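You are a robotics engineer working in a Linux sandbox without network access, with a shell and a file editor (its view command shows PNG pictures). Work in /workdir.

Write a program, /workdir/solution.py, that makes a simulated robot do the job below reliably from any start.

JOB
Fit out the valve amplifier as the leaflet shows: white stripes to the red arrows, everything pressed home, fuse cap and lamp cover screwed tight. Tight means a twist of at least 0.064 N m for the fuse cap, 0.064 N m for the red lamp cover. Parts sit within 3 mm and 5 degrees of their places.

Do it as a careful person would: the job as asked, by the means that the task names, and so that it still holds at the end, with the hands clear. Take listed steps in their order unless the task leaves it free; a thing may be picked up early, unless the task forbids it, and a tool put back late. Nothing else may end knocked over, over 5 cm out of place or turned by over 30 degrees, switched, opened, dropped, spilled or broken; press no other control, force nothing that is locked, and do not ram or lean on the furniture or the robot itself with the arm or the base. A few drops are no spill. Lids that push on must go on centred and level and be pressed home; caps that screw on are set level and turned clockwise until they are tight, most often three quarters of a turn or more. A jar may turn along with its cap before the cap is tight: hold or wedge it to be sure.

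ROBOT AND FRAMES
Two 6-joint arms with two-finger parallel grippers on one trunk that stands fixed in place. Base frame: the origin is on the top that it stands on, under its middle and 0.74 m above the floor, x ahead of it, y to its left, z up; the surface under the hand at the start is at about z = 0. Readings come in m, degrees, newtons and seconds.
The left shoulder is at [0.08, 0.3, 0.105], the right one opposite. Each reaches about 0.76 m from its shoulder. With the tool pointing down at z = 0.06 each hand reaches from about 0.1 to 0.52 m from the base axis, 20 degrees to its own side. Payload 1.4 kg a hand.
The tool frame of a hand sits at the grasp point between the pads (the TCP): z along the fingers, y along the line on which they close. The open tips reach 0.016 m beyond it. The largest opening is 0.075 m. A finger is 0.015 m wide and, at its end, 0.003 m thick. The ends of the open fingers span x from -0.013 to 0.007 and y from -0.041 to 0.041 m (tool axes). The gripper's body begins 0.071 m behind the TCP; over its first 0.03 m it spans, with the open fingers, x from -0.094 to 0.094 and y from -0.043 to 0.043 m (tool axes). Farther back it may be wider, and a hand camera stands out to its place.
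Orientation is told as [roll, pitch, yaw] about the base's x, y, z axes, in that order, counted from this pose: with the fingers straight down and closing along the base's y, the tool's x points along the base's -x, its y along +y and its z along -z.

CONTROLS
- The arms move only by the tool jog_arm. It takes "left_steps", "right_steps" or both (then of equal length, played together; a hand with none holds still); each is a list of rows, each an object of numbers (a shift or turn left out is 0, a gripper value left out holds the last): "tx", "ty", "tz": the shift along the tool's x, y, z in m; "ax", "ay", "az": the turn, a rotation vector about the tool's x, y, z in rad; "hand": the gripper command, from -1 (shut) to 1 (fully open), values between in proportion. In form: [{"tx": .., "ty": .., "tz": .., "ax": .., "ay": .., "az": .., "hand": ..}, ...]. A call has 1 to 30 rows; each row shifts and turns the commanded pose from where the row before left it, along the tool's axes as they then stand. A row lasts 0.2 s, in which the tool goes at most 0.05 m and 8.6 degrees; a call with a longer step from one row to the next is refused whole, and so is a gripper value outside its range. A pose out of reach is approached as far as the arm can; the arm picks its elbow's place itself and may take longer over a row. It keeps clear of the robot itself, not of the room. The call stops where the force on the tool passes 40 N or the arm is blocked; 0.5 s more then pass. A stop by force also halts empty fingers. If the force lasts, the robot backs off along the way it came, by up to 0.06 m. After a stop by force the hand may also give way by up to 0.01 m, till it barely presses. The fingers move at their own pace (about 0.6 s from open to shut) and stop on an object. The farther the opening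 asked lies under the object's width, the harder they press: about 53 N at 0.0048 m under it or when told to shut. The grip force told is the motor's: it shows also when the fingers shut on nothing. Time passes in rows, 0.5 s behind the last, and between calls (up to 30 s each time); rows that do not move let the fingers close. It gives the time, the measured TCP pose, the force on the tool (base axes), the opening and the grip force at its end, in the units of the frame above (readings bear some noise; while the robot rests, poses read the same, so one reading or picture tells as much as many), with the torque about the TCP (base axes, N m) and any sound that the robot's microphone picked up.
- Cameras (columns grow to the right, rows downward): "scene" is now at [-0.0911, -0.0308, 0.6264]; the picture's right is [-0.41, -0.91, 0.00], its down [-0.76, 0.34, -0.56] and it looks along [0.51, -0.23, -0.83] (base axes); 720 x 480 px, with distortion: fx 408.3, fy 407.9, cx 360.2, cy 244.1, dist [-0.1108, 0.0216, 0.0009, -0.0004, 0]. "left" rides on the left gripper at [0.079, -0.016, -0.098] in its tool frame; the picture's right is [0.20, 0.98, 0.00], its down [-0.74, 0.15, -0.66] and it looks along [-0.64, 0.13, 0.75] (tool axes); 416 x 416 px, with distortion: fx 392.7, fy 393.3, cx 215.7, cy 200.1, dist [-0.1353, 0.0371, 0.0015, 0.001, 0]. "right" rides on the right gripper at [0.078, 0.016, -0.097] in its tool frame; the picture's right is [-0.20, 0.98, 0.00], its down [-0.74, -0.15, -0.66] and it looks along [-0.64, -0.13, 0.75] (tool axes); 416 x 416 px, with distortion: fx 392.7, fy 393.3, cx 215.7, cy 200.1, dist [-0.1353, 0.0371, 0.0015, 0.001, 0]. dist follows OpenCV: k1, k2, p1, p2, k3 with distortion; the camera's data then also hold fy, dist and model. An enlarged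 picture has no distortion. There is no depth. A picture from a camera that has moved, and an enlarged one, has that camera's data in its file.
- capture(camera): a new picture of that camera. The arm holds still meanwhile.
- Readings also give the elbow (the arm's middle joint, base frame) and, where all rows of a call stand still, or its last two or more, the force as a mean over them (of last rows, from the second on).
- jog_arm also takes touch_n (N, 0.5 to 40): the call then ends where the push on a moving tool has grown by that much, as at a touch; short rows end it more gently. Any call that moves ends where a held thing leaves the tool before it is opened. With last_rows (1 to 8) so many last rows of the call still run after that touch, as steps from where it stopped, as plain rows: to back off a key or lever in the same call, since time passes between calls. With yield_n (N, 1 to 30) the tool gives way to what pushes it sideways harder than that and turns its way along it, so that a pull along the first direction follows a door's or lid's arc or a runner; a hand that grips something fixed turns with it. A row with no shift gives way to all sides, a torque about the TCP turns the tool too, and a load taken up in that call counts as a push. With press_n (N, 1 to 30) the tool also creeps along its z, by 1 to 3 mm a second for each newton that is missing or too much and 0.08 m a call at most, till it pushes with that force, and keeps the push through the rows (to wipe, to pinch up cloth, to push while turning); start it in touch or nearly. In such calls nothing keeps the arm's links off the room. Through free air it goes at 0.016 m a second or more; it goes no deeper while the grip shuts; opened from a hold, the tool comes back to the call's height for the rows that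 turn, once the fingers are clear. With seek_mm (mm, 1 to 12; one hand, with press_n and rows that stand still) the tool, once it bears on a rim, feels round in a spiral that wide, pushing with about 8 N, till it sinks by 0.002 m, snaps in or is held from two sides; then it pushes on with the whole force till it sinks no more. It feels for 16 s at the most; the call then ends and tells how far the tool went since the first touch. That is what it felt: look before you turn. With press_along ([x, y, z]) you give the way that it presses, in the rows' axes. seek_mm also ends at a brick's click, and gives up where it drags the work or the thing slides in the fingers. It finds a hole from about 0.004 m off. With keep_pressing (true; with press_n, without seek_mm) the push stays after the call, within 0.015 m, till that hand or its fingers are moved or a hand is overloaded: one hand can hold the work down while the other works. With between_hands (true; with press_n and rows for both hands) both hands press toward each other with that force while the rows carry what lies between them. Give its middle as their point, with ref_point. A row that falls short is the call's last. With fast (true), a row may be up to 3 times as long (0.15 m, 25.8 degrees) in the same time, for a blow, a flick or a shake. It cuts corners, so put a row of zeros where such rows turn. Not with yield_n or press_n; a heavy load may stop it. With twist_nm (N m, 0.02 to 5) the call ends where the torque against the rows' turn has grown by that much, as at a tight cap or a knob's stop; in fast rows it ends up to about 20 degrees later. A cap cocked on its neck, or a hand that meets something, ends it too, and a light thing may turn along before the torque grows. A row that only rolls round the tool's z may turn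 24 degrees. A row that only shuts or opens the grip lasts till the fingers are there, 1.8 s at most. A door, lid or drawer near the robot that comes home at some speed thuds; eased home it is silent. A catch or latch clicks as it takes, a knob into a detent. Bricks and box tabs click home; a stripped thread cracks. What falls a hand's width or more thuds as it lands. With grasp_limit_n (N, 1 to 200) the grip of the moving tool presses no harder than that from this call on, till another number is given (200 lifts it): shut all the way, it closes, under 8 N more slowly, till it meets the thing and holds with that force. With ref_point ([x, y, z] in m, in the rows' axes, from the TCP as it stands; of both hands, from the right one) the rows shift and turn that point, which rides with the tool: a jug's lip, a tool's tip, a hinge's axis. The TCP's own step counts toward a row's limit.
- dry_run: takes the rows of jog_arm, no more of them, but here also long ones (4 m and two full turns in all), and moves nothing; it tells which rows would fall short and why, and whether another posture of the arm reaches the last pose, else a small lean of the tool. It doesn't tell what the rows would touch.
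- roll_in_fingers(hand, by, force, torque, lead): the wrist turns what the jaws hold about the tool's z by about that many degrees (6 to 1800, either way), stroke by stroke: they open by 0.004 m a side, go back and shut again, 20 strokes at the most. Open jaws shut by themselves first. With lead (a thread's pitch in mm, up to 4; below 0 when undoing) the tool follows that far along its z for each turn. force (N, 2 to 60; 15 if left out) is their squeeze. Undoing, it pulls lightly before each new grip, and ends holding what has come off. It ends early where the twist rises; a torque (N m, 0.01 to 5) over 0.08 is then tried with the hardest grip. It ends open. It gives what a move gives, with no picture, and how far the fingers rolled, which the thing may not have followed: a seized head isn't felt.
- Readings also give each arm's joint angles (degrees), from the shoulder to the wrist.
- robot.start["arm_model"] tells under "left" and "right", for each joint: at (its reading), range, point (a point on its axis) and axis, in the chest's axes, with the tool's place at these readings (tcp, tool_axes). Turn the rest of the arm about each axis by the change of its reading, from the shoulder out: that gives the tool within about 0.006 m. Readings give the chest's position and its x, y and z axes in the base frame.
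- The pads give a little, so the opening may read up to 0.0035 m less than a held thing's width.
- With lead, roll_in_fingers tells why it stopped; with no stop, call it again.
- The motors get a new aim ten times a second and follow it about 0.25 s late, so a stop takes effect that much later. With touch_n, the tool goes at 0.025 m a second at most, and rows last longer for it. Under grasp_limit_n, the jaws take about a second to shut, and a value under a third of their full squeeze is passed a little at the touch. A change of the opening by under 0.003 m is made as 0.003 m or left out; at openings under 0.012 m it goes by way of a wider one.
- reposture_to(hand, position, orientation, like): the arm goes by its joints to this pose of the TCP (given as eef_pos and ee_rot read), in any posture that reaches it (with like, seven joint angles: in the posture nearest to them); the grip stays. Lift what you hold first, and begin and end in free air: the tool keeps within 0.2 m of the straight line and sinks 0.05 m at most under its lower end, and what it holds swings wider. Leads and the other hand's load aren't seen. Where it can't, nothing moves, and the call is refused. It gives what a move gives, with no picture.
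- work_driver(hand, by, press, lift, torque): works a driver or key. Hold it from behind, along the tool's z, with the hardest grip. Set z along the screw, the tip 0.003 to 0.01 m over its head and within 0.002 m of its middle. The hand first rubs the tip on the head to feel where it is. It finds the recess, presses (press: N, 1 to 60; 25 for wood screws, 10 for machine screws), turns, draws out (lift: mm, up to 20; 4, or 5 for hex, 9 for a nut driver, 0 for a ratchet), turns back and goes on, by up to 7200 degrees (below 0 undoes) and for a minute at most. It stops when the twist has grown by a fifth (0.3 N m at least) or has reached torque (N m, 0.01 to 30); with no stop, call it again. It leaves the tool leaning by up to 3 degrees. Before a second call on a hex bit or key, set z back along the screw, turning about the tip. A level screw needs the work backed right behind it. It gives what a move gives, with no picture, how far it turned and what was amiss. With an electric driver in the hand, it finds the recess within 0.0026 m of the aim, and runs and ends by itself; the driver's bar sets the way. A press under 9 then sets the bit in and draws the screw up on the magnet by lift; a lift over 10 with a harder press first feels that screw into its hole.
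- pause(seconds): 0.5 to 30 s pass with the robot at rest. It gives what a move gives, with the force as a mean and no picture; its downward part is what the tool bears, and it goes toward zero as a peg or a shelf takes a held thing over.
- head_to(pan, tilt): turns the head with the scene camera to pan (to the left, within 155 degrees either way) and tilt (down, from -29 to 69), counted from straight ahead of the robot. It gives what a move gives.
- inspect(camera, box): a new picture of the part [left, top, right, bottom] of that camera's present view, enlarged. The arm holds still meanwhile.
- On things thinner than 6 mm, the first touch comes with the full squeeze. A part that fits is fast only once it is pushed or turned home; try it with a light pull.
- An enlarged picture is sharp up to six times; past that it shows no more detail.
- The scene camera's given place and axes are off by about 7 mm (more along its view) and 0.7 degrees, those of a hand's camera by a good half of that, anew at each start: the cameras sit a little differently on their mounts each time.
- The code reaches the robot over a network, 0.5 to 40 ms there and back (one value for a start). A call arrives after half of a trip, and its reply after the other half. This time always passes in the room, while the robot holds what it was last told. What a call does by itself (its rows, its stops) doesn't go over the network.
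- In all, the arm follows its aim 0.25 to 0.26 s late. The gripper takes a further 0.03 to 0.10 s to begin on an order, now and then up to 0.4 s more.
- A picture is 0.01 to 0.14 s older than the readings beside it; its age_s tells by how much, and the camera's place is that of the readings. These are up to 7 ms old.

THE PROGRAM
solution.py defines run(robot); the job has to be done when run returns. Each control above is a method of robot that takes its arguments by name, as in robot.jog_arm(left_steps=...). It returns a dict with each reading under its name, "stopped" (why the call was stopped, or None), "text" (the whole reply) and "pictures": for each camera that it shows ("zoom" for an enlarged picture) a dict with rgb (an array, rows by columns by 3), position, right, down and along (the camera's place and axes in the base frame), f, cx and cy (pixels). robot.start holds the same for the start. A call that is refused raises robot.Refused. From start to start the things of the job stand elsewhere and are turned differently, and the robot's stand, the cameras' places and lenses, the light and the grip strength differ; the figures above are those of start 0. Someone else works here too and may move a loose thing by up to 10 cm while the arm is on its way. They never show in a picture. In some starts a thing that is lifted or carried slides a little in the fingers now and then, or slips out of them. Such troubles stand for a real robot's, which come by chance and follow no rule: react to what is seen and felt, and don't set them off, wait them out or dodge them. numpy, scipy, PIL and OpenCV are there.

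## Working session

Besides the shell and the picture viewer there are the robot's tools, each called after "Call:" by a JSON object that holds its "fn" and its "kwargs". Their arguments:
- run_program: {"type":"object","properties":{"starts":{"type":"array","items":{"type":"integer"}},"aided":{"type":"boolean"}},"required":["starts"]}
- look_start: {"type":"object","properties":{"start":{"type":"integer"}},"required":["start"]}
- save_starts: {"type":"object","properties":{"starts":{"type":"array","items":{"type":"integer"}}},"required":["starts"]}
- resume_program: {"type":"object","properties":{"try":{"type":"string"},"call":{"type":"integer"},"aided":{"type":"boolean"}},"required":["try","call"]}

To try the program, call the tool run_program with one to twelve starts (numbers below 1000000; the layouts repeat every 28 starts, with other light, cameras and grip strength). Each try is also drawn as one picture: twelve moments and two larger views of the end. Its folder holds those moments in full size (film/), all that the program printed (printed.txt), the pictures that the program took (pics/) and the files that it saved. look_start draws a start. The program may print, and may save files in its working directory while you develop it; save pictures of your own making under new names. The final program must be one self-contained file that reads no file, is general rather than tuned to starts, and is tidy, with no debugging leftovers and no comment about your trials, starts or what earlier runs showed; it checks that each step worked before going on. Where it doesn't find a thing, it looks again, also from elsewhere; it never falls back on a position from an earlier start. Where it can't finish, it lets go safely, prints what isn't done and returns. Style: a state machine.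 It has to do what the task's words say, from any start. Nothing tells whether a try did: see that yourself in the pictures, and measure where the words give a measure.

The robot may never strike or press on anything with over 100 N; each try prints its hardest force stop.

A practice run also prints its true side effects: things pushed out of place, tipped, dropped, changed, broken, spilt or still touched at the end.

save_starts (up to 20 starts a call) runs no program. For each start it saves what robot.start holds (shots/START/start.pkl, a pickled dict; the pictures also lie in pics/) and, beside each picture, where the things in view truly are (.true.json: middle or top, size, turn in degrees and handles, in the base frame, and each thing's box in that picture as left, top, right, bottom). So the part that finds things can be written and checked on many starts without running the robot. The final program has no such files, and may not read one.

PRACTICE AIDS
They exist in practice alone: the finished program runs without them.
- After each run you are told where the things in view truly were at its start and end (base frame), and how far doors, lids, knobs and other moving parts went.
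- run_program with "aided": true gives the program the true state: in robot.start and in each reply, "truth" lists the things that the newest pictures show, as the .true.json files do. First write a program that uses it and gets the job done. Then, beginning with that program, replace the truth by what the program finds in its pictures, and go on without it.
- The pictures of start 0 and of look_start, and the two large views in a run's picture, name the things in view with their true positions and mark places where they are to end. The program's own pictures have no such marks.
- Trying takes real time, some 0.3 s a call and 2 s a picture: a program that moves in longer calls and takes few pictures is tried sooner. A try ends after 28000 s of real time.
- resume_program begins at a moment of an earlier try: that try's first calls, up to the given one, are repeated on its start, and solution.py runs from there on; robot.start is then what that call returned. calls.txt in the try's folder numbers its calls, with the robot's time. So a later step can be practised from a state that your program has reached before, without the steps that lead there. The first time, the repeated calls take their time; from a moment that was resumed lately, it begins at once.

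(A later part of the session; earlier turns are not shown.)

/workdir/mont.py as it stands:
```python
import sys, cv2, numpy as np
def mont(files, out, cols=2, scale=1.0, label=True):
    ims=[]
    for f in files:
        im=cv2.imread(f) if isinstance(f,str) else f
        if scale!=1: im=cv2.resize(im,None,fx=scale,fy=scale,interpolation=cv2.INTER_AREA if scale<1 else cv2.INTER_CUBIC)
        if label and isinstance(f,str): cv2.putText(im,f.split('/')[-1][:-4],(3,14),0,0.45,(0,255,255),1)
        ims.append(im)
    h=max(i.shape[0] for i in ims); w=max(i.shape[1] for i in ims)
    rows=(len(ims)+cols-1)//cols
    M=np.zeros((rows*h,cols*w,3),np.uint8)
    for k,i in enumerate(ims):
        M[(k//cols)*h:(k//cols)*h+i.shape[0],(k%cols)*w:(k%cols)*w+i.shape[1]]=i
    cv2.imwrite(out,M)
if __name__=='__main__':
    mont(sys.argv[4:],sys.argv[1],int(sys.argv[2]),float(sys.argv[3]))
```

```bash
cd /workdir; cat src/50_parts.py
```

```text
# ----------------------------------------------------------------------------
# The parts and the bench
# ----------------------------------------------------------------------------

@dataclass(eq=False)
class Kind:
    """A sort of part, round about its z, with the foot at z = 0. The tables are in mm.

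    body:     (height, radius) along its outside
    look:     (height, radius, colour) along the surface that shows, each colour for the stretch up to there
    mark:     colour and height of the patch by which it is spotted
    holds:    the heights at which it can be pinched
    stripe:   the heights between which its white stripe lies
    """

    name: str
    count: int
    body: list
    look: list
    mark: tuple
    holds: tuple
    stripe: tuple = None

    def __post_init__(self):
        self.heights, self.radii = np.array(self.body).T * MM
        self.length, self.radius = self.heights[-1], self.radii.max()
        self.least = 0.42 if self.stripe else 0.5 if self.length > 0.05 else 0.55

    def radius_at(self, height):
        return np.interp(height, self.heights, self.radii)


def valve(name, count, colour, base_top, glass, plates, holds):
    """A valve: pins, a striped base, and clear glass with grey plates and a silvered dome inside."""
    low, high, radius = plates
    top = glass[-1][0]
    look = [(2, 0, None), (2, 9.8, None), (14, 9.8, "grey" if colour == "black" else None), (14, 14, colour), (base_top, 14, colour),
            (base_top, 5, None), (low, 5, None), (low, radius, "grey"), (high, radius, "grey"), (high, 5, "grey"), (top - 9, 5, None),
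            (top - 9, 10, None), (top - 4, 8, "grey"), (top - 2, 0, "grey"), (base_top, 14, None)]
    look += [(height, width - 0.4, "glass") for height, width in glass]
    return Kind(name, count, [(0, 10), (13.9, 10), (14, 14.2), (base_top, 14.2)] + glass, look, (colour, 24), holds,
                (17, base_top - 2))


TALL = valve("tall valve", 2, "black", 33, [(37, 16), (90, 16), (97, 12), (100, 5)], (43, 81, 10.5), (52, 66, 80))
RECTIFIER = valve("rectifier valve", 1, "red", 36, [(78, 19), (96, 13), (106, 12.5), (112, 5)], (47, 92, 9.5), (26, 76, 103))
SHORT = valve("short valve", 3, "brown", 33, [(35, 13.6), (67, 13.6), (73, 10), (76, 4)], (43, 58, 9.5), (25, 46, 58))
CAPACITOR = Kind("blue capacitor", 2, [(0, 10), (13.9, 10), (14, 14.2), (27.9, 14.2), (28, 17), (80, 17), (82, 15)],
                 [(2, 0, None), (2, 9.8, None), (14, 9.8, None), (14, 14.2, "black"), (28, 14.2, "black"), (28, 16, "blue"),
                  (29, 17, "blue"), (80, 17, "blue"), (82, 15, "blue"), (82, 13.5, "blue"), (82, 0, "metal")], ("blue", 55),
                 (42, 56, 70), (16, 26))
SHIELD = Kind("valve shield", 3, [(0, 17.5), (68, 17.2), (70, 15.5)],
              [(68, 0, None), (68, 16.3, "grey"), (0, 16.5, "inside"), (0, 17.5, "steel"), (68, 17.2, "steel"), (70, 15.5, "steel"),
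               (70, 7.5, "steel"), (70, 0, "inside")], ("pale", 35), (22, 40, 56))
KNOB = Kind("cream knob", 4, [(0, 11.5), (2.9, 11.5), (3, 9.6), (17, 8.3)],
            [(9, 0, None), (9, 3, None), (0, 3, None), (0, 11.5, "cream"), (3, 11.5, "cream"), (3, 9.6, "cream"),
             (16, 8.4, "cream"), (17, 7.6, "cream"), (17, 0, "cream")], ("cream", 10), (10,))
COVER = Kind("red lamp cover", 1, [(0, 10), (10, 10), (14, 8.3), (19, 7.8), (23, 5.3), (25, 1)],
             [(20, 0, None), (20, 7, "dark"), (0, 7, "dark"), (0, 9.8, "red"), (10, 9.6, "red"), (14, 8.2, "red"),
              (19, 7.7, "red"), (22, 6.2, "red"), (24, 3.8, "red"), (25, 0, "red")], ("red", 12), (7,))
CAP = Kind("fuse cap", 1, [(0, 10), (18, 10)],
           [(15, 0, None), (15, 7, "black"), (0, 7, "black"), (0, 9.7, "black"), (16, 9.5, "black"), (18, 8, "black"), (18, 0, "black")],
           ("black", 9), (10,))
BULB = Kind("pilot bulb", 1, [(0, 4.3), (12, 4.3), (22, 4.6), (26, 2)],
            [(0, 0, None), (0, 4.3, "brass"), (12, 4.3, "brass"), (14, 4.6, "cream"), (22, 4.6, "cream"), (24.8, 3.2, "cream"),
             (26, 0, "cream")], ("cream", 20), (19,))
FUSE = Kind("white fuse", 1, [(0, 3), (32, 3)],
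            [(0, 0, None), (0, 3.1, "grey"), (6, 3.1, "grey"), (6, 2.9, None), (26, 2.9, "pale"), (26, 3.1, None), (32, 3.1, "grey"),
             (32, 0, "grey")], ("pale", 22), (27,))
KINDS = [CAPACITOR, SHORT, RECTIFIER, COVER, KNOB, SHIELD, BULB, TALL, CAP, FUSE]

FUSE_IN_STAND = Kind("fuse in its stand", 1, [(0, 9), (12, 9), (12.1, 3), (32, 3)],
                     [(0, 9, None), (12, 9, "dark"), (12, 4, "dark"), (12, 2.9, None), (26, 2.9, "pale"), (26, 3.1, None),
                      (32, 3.1, "grey"), (32, 0, "grey")], None, ())
FUSE_POST = Kind("fuse holder", 1, [(0, 9.5), (24, 6.6)],
                 [(0, 9.5, None), (17.5, 9.5, "black"), (17.5, 6.6, "black"), (23, 6.6, None), (24, 6.2, "steel"), (24, 3.5, "steel"),
                  (24, 0, "black")], None, ())
LAMP_POST = Kind("lamp holder", 1, [(0, 9.5), (12, 6.5)],
                 [(0, 9.5, None), (6, 9.5, "steel"), (6, 6.5, "steel"), (12, 6.5, "steel"), (12, 0, "steel")], None, ())
SOCKET = Kind("valve socket", 8, [(0, 15.8), (3.5, 15.8)], [], None, ())
SHAFT = Kind("knob shaft", 4, [(0, 5.5), (13, 3)], [], None, ())

STRIPE_ANGLES = np.arange(180) * 2 * DEG


def resting_frame(foot, axis):
    """A frame for a part that has just been found: the raised stripe of a lying valve is mostly to one side."""
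    return along_axis(axis, foot, (-1, 0, 0) if abs(axis[2]) > 0.8 else np.cross(UP, axis))


@dataclass(eq=False)
class Part:
    """A part; the x of its frame points to where its stripe is or most likely is."""

    kind: Kind
    frame: np.ndarray
    quality: float = 0.0
    fitted: bool = False
    oriented: bool = False
    examined: bool = False
    handled: bool = False
    safe: bool = False
    setbacks: int = 0
    shunned: list = field(default_factory=list)
    stripe_seen: bool = False
    no_stripe: np.ndarray = field(default_factory=lambda: np.zeros(len(STRIPE_ANGLES), bool))

    def point(self, height):
        return self.frame[:3, 3] + np.multiply.outer(height, self.frame[:3, 2])

    @property
    def middle(self):
        return self.point(self.kind.length / 2)

    @property
    def stands(self):
        return abs(self.frame[2, 2]) > 0.8

    def move_to(self, foot, axis):
        """Takes a new pose and keeps the spin, unless the part is turned end for end."""
        if axis @ self.frame[:3, 2] > 0:
            self.frame = along_axis(axis, foot, self.frame[:3, 0])
        else:
            self.frame, self.stripe_seen, self.no_stripe = resting_frame(foot, axis), False, np.zeros_like(self.no_stripe)

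    @property
    def sure(self):
        return self.handled or self.quality > self.kind.least

    @property
    def in_rack(self):
        return bool(self.kind.stripe) and self.stands and abs(self.frame[2, 3] - RACK_FOOT) < 0.006

    @property
    def in_stand(self):
        return self.kind is FUSE and self.stands and abs(self.frame[2, 3] - TRAY_TOP) < 0.003

    def dislike(self, side, joints):
        """A cost for postures near those in which something has gone wrong with this part."""
        return sum(2.5 * np.exp(-(sweep(joints, bad) / 3) ** 2) for arm, bad in self.shunned if arm == side)

    def corners(self):
        return np.concatenate([solid.corners() for solid in self.solids()])

    def solids(self):
        kind = self.kind
        if kind.stripe:
            return [cylinder(self.frame, 0.0142, 0.002, 0.04), cylinder(self.frame, kind.radius, 0.028, kind.length)]
        return [cylinder(self.frame, kind.radius, 0, kind.length)]

    def spheres(self):
        """Spheres (x, y, z, radius) that fill the part, in its own frame."""
        kind, spheres = self.kind, []
        ball = min(kind.radius / 2, 0.006)
        for height in np.linspace(ball, kind.length - ball, 2 + int(kind.length / 0.022)):
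            out = max(kind.radius_at(height) - ball, 0)
            spheres += [(out * x, out * y, height, ball) for x, y, _ in circle(6)]
        return np.array(spheres)


FUSE_HOLDER, LAMP_HOLDER = (-0.0637, -0.086), (-0.0637, -0.148)
RACK_HALF, RACK_TOP, RACK_FOOT = (0.124, 0.062), 0.022, 0.008
RACK_HOLES = [(x, y) for x in (-0.093, -0.031, 0.031, 0.093) for y in (-0.031, 0.031)]
TRAY_HALF, TRAY_TOP = (0.124, 0.07), 0.008
FUSE_STANDS, STAND_TOP = [(-0.092, 0.04), (-0.092, -0.006)], 0.02
LEAFLET_LEAN, LEAFLET_HEIGHT, LEAFLET_HALF = 30 * DEG, 0.305, 0.21
MAT = (-0.405, -0.5), (0.375, 0.55)


def on_mat(chassis, points, border=0.0):
    flat = apply(inverse(chassis), points)[..., :2]
    return np.all((flat > np.add(MAT[0], border)) & (flat < np.subtract(MAT[1], border)), -1)


class Bench:
    """The chassis, what stands round it, and the parts that are known."""

    def __init__(self, chassis):
        self.chassis, self.parts = chassis, []
        self.rack, self.tray = chassis @ flat_pose(0.02, 0.288, 0), chassis @ flat_pose(0.02, -0.3, 0)
        self.leaflet = chassis @ flat_pose(0.18, -0.002, 0)

    def move_chassis(self, chassis):
        """Takes a better pose of the chassis, and with it of what is so far only known by it."""
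        change, self.chassis = chassis @ inverse(self.chassis), chassis
        self.rack, self.tray, self.leaflet = change @ self.rack, change @ self.tray, change @ self.leaflet

    def fixtures(self):
        """What both hides things and stands in the way."""
        chassis = self.chassis
        sheet = self.leaflet @ pose(axis_turn(1, LEAFLET_LEAN))
        return trunk_solids() + [
            box(chassis, (-0.091, -0.192, -0.1), (0.099, 0.188, DECK_Z)),
            box(chassis, (0.042, -0.181, 0), (0.087, -0.093, 0.124)), box(chassis, (0.042, 0.131, 0), (0.091, 0.184, 0.105)),
            cylinder(chassis, 0.0095, 0, 0.075, FUSE_HOLDER), cylinder(chassis, 0.0066, 0, 0.081, FUSE_HOLDER),
            cylinder(chassis, 0.0095, 0, 0.0625, LAMP_HOLDER), cylinder(chassis, 0.0066, 0, 0.069, LAMP_HOLDER),
            box(self.rack, (-RACK_HALF[0], -RACK_HALF[1], -0.1), (*RACK_HALF, RACK_TOP)),
            box(self.tray, (-TRAY_HALF[0], -TRAY_HALF[1], -0.1), (*TRAY_HALF, TRAY_TOP)),
            box(sheet, (0, -LEAFLET_HALF, 0), (0.004, LEAFLET_HALF, LEAFLET_HEIGHT)),
            cylinder(chassis, 0.095, -0.1, 0.03, (0.095, 0.505))]

    def obstacles(self, without=()):
        chassis = self.chassis
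        room = [box(chassis, (-1, MAT[0][1] - 0.2, 0), (1, MAT[0][1] - 0.005, 1.5)), box(chassis, (MAT[1][0], -1, 0), (0.6, 1.5, 1.5)),
                box(self.leaflet, (0.06, -LEAFLET_HALF, 0), (0.2, LEAFLET_HALF, 0.1)),
                box(chassis, (0.1, 0.68, 0), (0.4, 1.2, 0.28)), cylinder(chassis, 0.06, 0, 0.075, (0.095, 0.505))]
        room += [cylinder(chassis, 0.003, 0, 0.069, shaft) for shaft in SHAFTS]
        room += [cylinder(self.tray, 0.009, 0, STAND_TOP, stand) for stand in FUSE_STANDS]
        return self.fixtures() + room + [solid for part in self.parts if part not in without for solid in part.solids()]

    def missing(self, kind):
        return kind.count - sum(part.kind is kind and part.sure for part in self.parts)

    def loose(self, kind=None):
        return [part for part in self.parts if not part.fitted and kind in (None, part.kind)]

    def ground(self, sight, pixels):
        """Where the rays of these pixels meet the rack, the tray or the mat."""
        places = sight.picture.on_level(pixels, 0.001)
        for frame, half, top in ((self.tray, TRAY_HALF, TRAY_TOP), (self.rack, RACK_HALF, RACK_TOP)):
            above = sight.picture.on_level(pixels, top + 0.001)
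            inside = [np.all(abs(apply(inverse(frame), points)[:, :2]) < np.add(half, 0.002), 1) for points in (above, places)]
            places = np.where(np.any(inside, 0)[:, None], above, places)
        return places

    def ground_cells(self):
        """Points just above all the open ground."""
        cells = apply(self.chassis, level_grid(*np.transpose(MAT), 0.008, 0.015).reshape(-1, 3))
        cells[:, 2] += np.where(self.on_rack(cells), RACK_TOP, TRAY_TOP * (self.off_tray(cells) == 0))
        return cells[(gaps(self.fixtures(), cells[:, None], 0.005, floor=False) > 0) & (self.chance_of_parts(cells) > 0)]

    def chance_of_parts(self, points):
        """How likely a part is to be at these places: within an arm's reach, and hardly behind the leaflet."""
        reach = np.min([np.linalg.norm(points - arm_root(side), axis=1) for side in SIDES], 0)
        x, y, _ = apply(inverse(self.leaflet), points).T
        chance = (reach < 0.72) * on_mat(self.chassis, points, 0.015) * np.interp(points[:, 0], (0.03, 0.12), (0.0, 1.0))
        return chance * np.where((x > 0) & (abs(y) < LEAFLET_HALF), 0.1, 1.0)

    def off_tray(self, points):
        """How far points lie beside the tray."""
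        return np.linalg.norm(np.maximum(abs(apply(inverse(self.tray), points)[..., :2]) - TRAY_HALF, 0), axis=-1)

    def on_rack(self, points):
        return np.all(abs(apply(inverse(self.rack), points)[..., :2]) < RACK_HALF, -1)

    def hole_near(self, point):
        """The bottom of the rack's nearest hole."""
        holes = apply(self.rack, np.insert(RACK_HOLES, 2, RACK_FOOT, axis=1))
        return holes[np.argmin(np.linalg.norm(holes - point, axis=1))]

    def stood(self, kind, place, upright=True):
        """The foot and axis of a part that stands at that place."""
        if self.on_rack(place):
            ground = RACK_FOOT if kind.stripe else RACK_TOP
        else:
            ground = TRAY_TOP if self.off_tray(place) == 0 else 0.0
        return np.array([*place[:2], ground if upright else ground + kind.length]), UP if upright else -UP

    def rested(self, kind, middle, axis):
        """The foot and axis with which a part rests that is about so."""
        return self.stood(kind, middle, axis[2] > 0) if abs(axis[2]) > 0.8 else self.laid(kind, middle, heading(axis))

    def laid(self, kind, middles, headings):
        """Feet and axes of a part that has come to lie at these places, on the mat, the tray or both."""
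        level = np.stack([np.cos(headings), np.sin(headings), 0 * headings], -1)
        along = np.union1d(kind.heights, np.linspace(0, kind.length, 9)) - kind.length / 2
        radii = kind.radius_at(along + kind.length / 2)
        beside = self.off_tray(middles[..., None, :] + along[:, None] * level[..., None, :])
        least = np.maximum(radii, np.where(beside < radii, TRAY_TOP + np.sqrt(np.maximum(radii ** 2 - beside ** 2, 0)), 0))
        rises = np.arange(-12, 12.1, 1.0) * DEG
        middle_z = (least[..., None, :] - rises[:, None] * along).max(-1)
        rise = rises[np.argmin(middle_z + 1e-4 * abs(rises), -1)]
        axes = unit(level + rise[..., None] * UP)
        return middles * (1, 1, 0) + middle_z.min(-1)[..., None] * UP - axes * kind.length / 2, axes


@dataclass(eq=False)
class Seat:
    """A place on the chassis, in the leaflet's step.

    A part's foot meets it at the rim, finds its way in from as far off as the play, and is home at the level,
    under that push (N). The camera sees both best when the foot is as high as the view over the rim.
    Where there is a slide, the part is slid in aslant from so far off; it is below zero if the part has the hole.
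    """

    step: int
    kind: Kind
    place: tuple
    level: float
    rim: float
    play: float
    push: float
    view: float = 0.012
    holder: Kind = None
    slide: float = 0.0
    part: Part = None
    done: bool = False
    setbacks: int = 0

    @property
    def lift(self):
        return self.rim - self.level + self.view

    def frame(self, chassis):
        return chassis @ flat_pose(*self.place, np.pi, self.level)


def leaflet_seats():
    sockets = [(2, TALL, BACK_SOCKETS[0]), (2, TALL, BACK_SOCKETS[1]), (2, RECTIFIER, BACK_SOCKETS[2])]
    sockets += [(3, CAPACITOR, place) for place in FRONT_SOCKETS[3:]] + [(4, SHORT, place) for place in FRONT_SOCKETS[:3]]
    seats = [Seat(step, kind, place, 0.045, SOCKET_Z, 0.002, 26, holder=SOCKET) for step, kind, place in sockets]
    seats += [Seat(5, SHIELD, place, 0.057, 0.045 + SHORT.length, 0.002, 20) for place in FRONT_SOCKETS[:3]]
    seats += [Seat(6, FUSE, FUSE_HOLDER, 0.063, 0.081, 0.0005, 5, 0.018, FUSE_POST, 0.0022),
              Seat(6, BULB, LAMP_HOLDER, 0.057, 0.069, 0.0007, 5, 0.022, LAMP_POST, 0.0022),
              Seat(7, CAP, FUSE_HOLDER, 0.078, 0.09, 0.0007, 4, 0.018, FUSE_POST),
              Seat(7, COVER, LAMP_HOLDER, 0.066, 0.083, 0.0007, 4, 0.018, LAMP_POST)]
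    return seats + [Seat(8, KNOB, place, 0.059, 0.0685, 0.001, 20, holder=SHAFT, slide=-0.0022) for place in SHAFTS]
```

```bash
cd /workdir; cut -c1-230 runs/024_start9/log.txt | head -120
```

```text
  40 prepare cpu 2.9 
  49 survey cpu 26.5 [('cream knob', 1), ('valve shield', 1)] unseen 850
  77 search cpu 0.7 [('cream knob', 1), ('valve shield', 1)] unseen 777
  81 search cpu 0.8 [('cream knob', 1), ('valve shield', 1)] unseen 690
  83 search cpu 1.0 [('cream knob', 1), ('valve shield', 1)] unseen 625
  86 search cpu 1.2 [('cream knob', 1)] unseen 577
  86 search cpu 0.0 [('cream knob', 1)] unseen 577
  86 choose cpu 2.5 === short valve at [-253.7  115.7   14.2] stands 0 may_seat 1 cost 2.3 left
  94    check #1 q 0.36 moved [-4.9 -1.7  1. ] stripe 0 or 1 err [-5.8 -1.3  1.6] tyaw 119/31 ttilt 91
 100    check #2 q 0.42 moved [ 2.2 -1.7  1.5] stripe 0 or 1 err [-3.6 -3.1  1.3] tyaw 119/31 ttilt 91
 100 approach cpu 2.0 
 105    take w 26.0 miss [ 0.5 -0.2  1.9] F [-0.6  1.3  0.6] g 56.3
 106    inhand #3 q 0.39 reg 0 stripe 0 d [-2.  -1.   0.1] [-1.   1.9 -0. ] foot [-269.   104.6   36.5] err [-2.9 -3.3 -0.1] tyaw 121/32 ttilt 90
 106 grasp cpu 0.4 
 110 carry cpu 0.3 -> hole [-79.9 260.    8. ] toolz [ 64.8  37.2 -66.4]
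 110    inhand #4 q 0.54 reg 0 stripe 0 d [ -2.4 -13.   10.8] [-13.4   2.8  -0.3] foot [-102.6  242.8   51.5] err [5.5 0.6 8.5] tyaw -166/118 ttilt 1
 110    rack n 2 d [ 6.2 -5.5] -0.0
 112    inhand #5 q 0.49 reg 0 stripe 0 d [ 0.  -0.5  0.1] [-0.4  0.2 -0. ] foot [-73.7 255.   38. ] err [6.8 0.8 7. ] tyaw -166/118 ttilt 14
 112    rack n 2 d [-0.3  0.8] -0.0
 118    push 4.0 foot [-67.1 257.8  23.4] F [0.9 1.1 2.8]
 118    slide [-0.9 -0.5  0. ] -> False foot [-67.1 257.8  23.4] aim [-73.9 255.4   8. ]
 118    inhand #6 q 0.51 reg 0 stripe 0 d [-1.  -0.2 -2.7] [-0.3  0.4 -0. ] foot [-66.3 257.1  20.8] err [ 5.2 -0.2  3.7] tyaw -166/118 ttilt 11
 118    rack n 2 d [-2.4 -1. ] -0.0
 124    push 4.0 foot [-67.2 258.1  20.6] F [-0.3  1.8  3.3]
 124    slide [ 0.9  0.5 -0. ] -> False foot [-67.2 258.1  20.6] aim [-76.3 254.3   8. ]
 124    inhand #7 q 0.42 reg 0 stripe 0 d [ 0.4 -0.8 -0.6] [-0.9  0.3 -0. ] foot [-66.7 258.8  20. ] err [6.7 0.5 3. ] tyaw -166/118 ttilt 14
 124    rack n 2 d [-0.6  1.1] -0.0
 129    push 4.0 foot [-75.  253.6  23.9] F [ 0.3 -0.6  4.6]
 129    slide [ 0.5 -0.9  0. ] -> False foot [-75.  253.6  23.9] aim [-76.9 255.5   8. ]
 129    inhand #8 q 0.59 reg 0 stripe 0 d [0.2 1.7 4.8] [ 2.1 -0.8 -0. ] foot [-76.6 252.9  28.7] err [7.4 0.7 7.7] tyaw -167/118 ttilt 15
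 129    rack n 2 d [0.5 0.3] -0.0
 136    push 4.0 foot [-68.9 255.1  27.3] F [-1.7  6.2  2.1]
 136    slide [-0.5  0.9  0. ] -> False foot [-68.9 255.1  27.3] aim [-76.4 255.8   8. ]
 136    inhand #9 q 0.54 reg 0 stripe 0 d [ 0.6 -0.2 -2.9] [-0.6 -0.1  0. ] foot [-68.9 255.7  24.3] err [5.3 0.8 5.3] tyaw -167/118 ttilt 10
 136    rack n 2 d [-1.2  0.4] -0.0
 142    push 4.0 foot [-70.  259.3  22.2] F [0.1 2.4 3. ]
 142    slide [-0.9 -0.5  0. ] -> False foot [-70.  259.3  22.2] aim [-77.6 256.1   8. ]
 142    inhand #10 q 0.48 reg 0 stripe 0 d [-0.   0.2 -2.2] [ 0.1 -0.3 -0. ] foot [-70.  259.3  20. ] err [5.2 0.8 3. ] tyaw -167/117 ttilt 11
 142    rack n 2 d [-1.1 -0.7] -0.0
 148    push 4.0 foot [-69.4 260.6  20. ] F [ 1.  -0.4  1.6]
 148    slide [ 0.9  0.5 -0. ] -> False foot [-69.4 260.6  20. ] aim [-78.7 255.4   8. ]
 148    inhand #11 q 0.45 reg 0 stripe 0 d [-0.6 -1.5 -0. ] [-1.3  0.9 -0. ] foot [-67.8 260.7  20. ] err [6.1 0.2 3. ] tyaw -167/118 ttilt 13
 148    rack n 2 d [0.8 0.2] -0.0
 154    push 4.0 foot [-74.9 252.   24.1] F [-0.3 -1.9  3.3]
 154    slide [ 0.5 -0.9  0. ] -> False foot [-74.9 252.   24.1] aim [-77.9 255.6   8. ]
 154    inhand #12 q 0.61 reg 0 stripe 0 d [0.1 1.3 5.7] [ 1.9 -0.4 -0. ] foot [-76.2 251.4  29.8] err [7.4 0.2 7.8] tyaw -167/117 ttilt 15
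 154    rack n 2 d [0.2 0.3] -0.0
 159    push 4.0 foot [-70.3 255.   27.8] F [-0.6  2.1  3.3]
 159    slide [-0.4  0.9  0. ] -> False foot [-70.3 255.   27.8] aim [-77.7 255.9   8. ]
 159    inhand #13 q 0.50 reg 0 stripe 0 d [-0.  -0.5 -2.8] [-0.6  0.  -0. ] foot [-69.7 255.2  25.1] err [6.3 0.4 6. ] tyaw -168/117 ttilt 10
 159    rack n 2 d [-0.8  0.2] -0.0
 159 TROUBLE in set_down : the short valve does not go in
 161 recover cpu 0.0 
 167 carry cpu 0.3 -> hole [-79.9 260.    8. ] toolz [-10.  -57.2 -81.4]
 167    inhand #14 q 0.48 reg 0 stripe 0 d [-0. -0. -0.] [-0.4  0.  -0. ] foot [-67.3 299.3  38.6] err [-2.8 -5.7  5.6] tyaw 59/-16 ttilt 14
 167    rack n 2 d [2.3 2.9] -0.0
 168    inhand #15 q 0.45 reg 0 stripe 0 d [-1.  -0.7 -0. ] [-0.5  0.6 -0. ] foot [-76.7 259.5  38. ] err [-3.9 -6.2  5. ] tyaw 60/-16 ttilt 14
 168    rack n 1 d [-1.2 -1.2] -0.0
 174    push 4.0 foot [-78.4 252.4  24.1] F [ 0.5 -0.3  4.6]
 174    slide [ 0.3  1.  -0. ] -> False foot [-78.4 252.4  24.1] aim [-77.5 257.7   8. ]
 174    inhand #16 q 0.48 reg 0 stripe 0 d [-0.1 -0.5 -2.8] [-0.1  0.  -0. ] foot [-78.6 251.8  21.3] err [-2.9 -5.4  1.3] tyaw 60/-16 ttilt 12
 174    rack n 1 d [0.7 1.7] -0.0
 180    push 4.0 foot [-79.4 250.8  21.3] F [-2.8 -1.3  3.8]
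 180    slide [-0.3 -1.   0. ] -> False foot [-79.4 250.8  21.3] aim [-76.9 259.4   8. ]
 180    inhand #17 q 0.52 reg 0 stripe 0 d [-2.9 -0.3 -1.3] [-0.9  1.3 -0. ] foot [-82.3 251.2  20. ] err [-5.8 -5.7 -0. ] tyaw 59/-17 ttilt 14
 180    rack n 1 d [-0.5 -1.1] -0.0
 187    push 4.0 foot [-78.4 258.4  21.5] F [2.6 0.9 3.1]
 187    slide [-1.   0.3  0. ] -> False foot [-78.4 258.4  21.5] aim [-77.4 258.3   8. ]
 187    inhand #18 q 0.54 reg 0 stripe 0 d [ 0.8  0.8 -1.5] [ 0.7 -0.4 -0. ] foot [-77.4 258.9  20. ] err [-6.7 -6.1 -1. ] tyaw 60/-17 ttilt 16
 187    rack n 1 d [-0.7 -0.6] -0.0
 193    push 4.0 foot [-66.5 254.7  20.2] F [1.6 0.7 3.7]
 193    slide [ 1.  -0.3  0. ] -> False foot [-66.5 254.7  20.2] aim [-78.  257.7   8. ]
 193    inhand #19 q 0.49 reg 0 stripe 0 d [ 0.5  0.3 -0.2] [ 0.3 -0.3 -0. ] foot [-66.  254.8  20. ] err [-5.6 -5.7 -1. ] tyaw 60/-16 ttilt 16
 193    rack n 0 d [0. 0.] -0.0
 199    push 4.0 foot [-74.8 260.4  19.8] F [-0.9 -0.6  4. ]
 199    slide [ 0.3  1.  -0. ] -> False foot [-74.8 260.4  19.8] aim [-78.  257.7   8. ]
 199    inhand #20 q 0.46 reg 0 stripe 0 d [-0.2  0.   0.2] [-0.1 -0.1  0. ] foot [-75.  260.4  20. ] err [-4.7 -4.8 -2. ] tyaw 60/-16 ttilt 14
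 199    rack n 1 d [1.  1.4] -0.0
 205    push 4.0 foot [-80.7 251.8  18.5] F [-5.7 -0.8  3. ]
 205    slide [-0.3 -1.   0. ] -> False foot [-80.7 251.8  18.5] aim [-77.  259.1   8. ]
 205    inhand #21 q 0.47 reg 0 stripe 0 d [-0.2  0.3  1.5] [0. 0. 0.] foot [-80.9 252.2  20. ] err [-5.  -5.1 -0. ] tyaw 59/-16 ttilt 14
 205    rack n 1 d [ 0.  -0.4] -0.0
 211    push 4.0 foot [-76.4 258.4  21.7] F [-1.5 -0.2  4.4]
 211    slide [-1.   0.3  0. ] -> False foot [-76.4 258.4  21.7] aim [-77.  258.7   8. ]
 211    inhand #22 q 0.52 reg 0 stripe 0 d [-0.  -0.1 -1.7] [-0.1  0.2 -0. ] foot [-76.4 258.3  20. ] err [-5.2 -5.4 -1. ] tyaw 59/-17 ttilt 15
 211    rack n 1 d [ 0.  -0.2] -0.0
 217    push 4.0 foot [-62.8 256.6  19.8] F [-0.4 -0.1  3.7]
 217    slide [ 1.  -0.3  0. ] -> False foot [-62.8 256.6  19.8] aim [-77.  258.6   8. ]
 217    inhand #23 q 0.47 reg 0 stripe 0 d [-1.3  0.6  0.2] [1.2 2.4 0. ] foot [-63.9 257.5  20. ] err [-5.  -5.2 -1. ] tyaw 60/-16 ttilt 16
 217    rack n 0 d [0. 0.] -0.0
 217 TROUBLE in set_down : the short valve does not go in
 218 recover cpu 0.0 
 225 carry cpu 0.5 -> hole [-79.9 260.    8. ] toolz [ 57.9  11.  -80.8]
 225    inhand #24 q 0.47 reg 0 stripe 0 d [-0.5  0.4  0.3] [0.3 0.5 0. ] foot [-116.8  264.    38.7] err [ 7.1 -6.5  2.6] tyaw 166/90 ttilt 16
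 225    rack n 2 d [-0.5 -3.6] -0.0
 226    inhand #25 q 0.48 reg 0 stripe 0 d [-0.4  0.   0.2] [0.1 0.2 0. ] foot [-76.1 253.7  38.4] err [ 7.6 -5.4  2.4] tyaw 166/90 ttilt 16
 226    rack n 3 d [0.6 1. ] -0.0
 232    push 4.0 foot [-72.2 255.4  20.9] F [0.2 1.7 2.8]
 232    slide [-1.  0.  0.] -> False foot [-72.2 255.4  20.9] aim [-76.9 255.9   8. ]
 232    inhand #26 q 0.51 reg 0 stripe 0 d [ 0.3 -0.1 -0.9] [0. 0. 0.] foot [-72.1 255.6  20. ] err [ 5.9 -4.6  1. ] tyaw 166/90 ttilt 14
 232    rack n 3 d [-3.6  1.6] -0.0
 238    push 4.0 foot [-77.  252.9  21.9] F [-0.9  4.3  5.2]
 238    slide [-0. -1.  0.] -> False foot [-77.  252.9  21.9] aim [-80.5 257.4   8. ]
 238    inhand #27 q 0.45 reg 0 stripe 0 d [ 0.   0.6 -1.9] [0.3 0.1 0. ] foot [-77.5 252.9  20. ] err [ 6.3 -5.7 -2. ] tyaw 166/89 ttilt 15
 238    rack n 3 d [ 0.1 -1. ] -0.0
 244    push 4.0 foot [-74.5 263.8  20.3] F [-0.4 -1.3  3.8]
 244    slide [ 0.  1. -0.] -> False foot [-74.5 263.8  20.3] aim [-80.4 256.4   8. ]
 244    inhand #28 q 0.46 reg 0 stripe 0 d [-0.   0.1 -0.3] [0.3 0.3 0. ] foot [-74.6 263.8  20. ] err [ 6.5 -4.7 -1. ] tyaw 166/89 ttilt 15
 244    rack n 3 d [0.8 1. ] -0.0
 250    push 4.0 foot [-79.7 258.7  19.4] F [-1.  -0.4  3.6]
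 250    slide [-1.  0.  0.] -> False foot [-79.7 258.7  19.4] aim [-79.7 257.5   8. ]
 250    inhand #29 q 0.47 reg 0 stripe 0 d [-0.4  0.4  0.6] [ 0.4 -0.2 -0. ] foot [-80.1 258.2  20. ] err [ 6.  -4.8 -1. ] tyaw 166/89 ttilt 15
 250    rack n 3 d [-0.8 -0.7] -0.0
 256    push 4.0 foot [-75.7 248.   20.3] F [0.3 0.4 3.4]
 256    slide [-0. -1.  0.] -> False foot [-75.7 248.   20.3] aim [-80.5 256.7   8. ]
 256    inhand #30 q 0.47 reg 0 stripe 0 d [ 0.7 -0.2 -0.3] [ 0.  -0.3 -0. ] foot [-75.5 248.6  20. ] err [ 5.8 -5.4 -1. ] tyaw 165/89 ttilt 13
 256    rack n 3 d [-0.2  0. ] -0.0
 262    push 4.0 foot [-75.3 265.2  20.6] F [0.2 0.9 5.1]
 262    slide [ 0.  1. -0.] -> False foot [-75.3 265.2  20.6] aim [-80.7 256.8   8. ]
 262    inhand #31 q 0.47 reg 0 stripe 0 d [-0.3  0.3 -0.6] [-0.1  0.2 -0. ] foot [-75.5 264.9  20. ] err [ 7.3 -4.5 -2. ] tyaw 166/89 ttilt 14
```

```bash
cd /workdir; rm -f /tmp/a.png; python mont.py /tmp/a.png 3 0.75 runs/024_start9/m/00{2,3,4,5}.jpg runs/024_start9/m/014.jpg runs/024_start9/m/024.jpg
```

```text
(no output)
```

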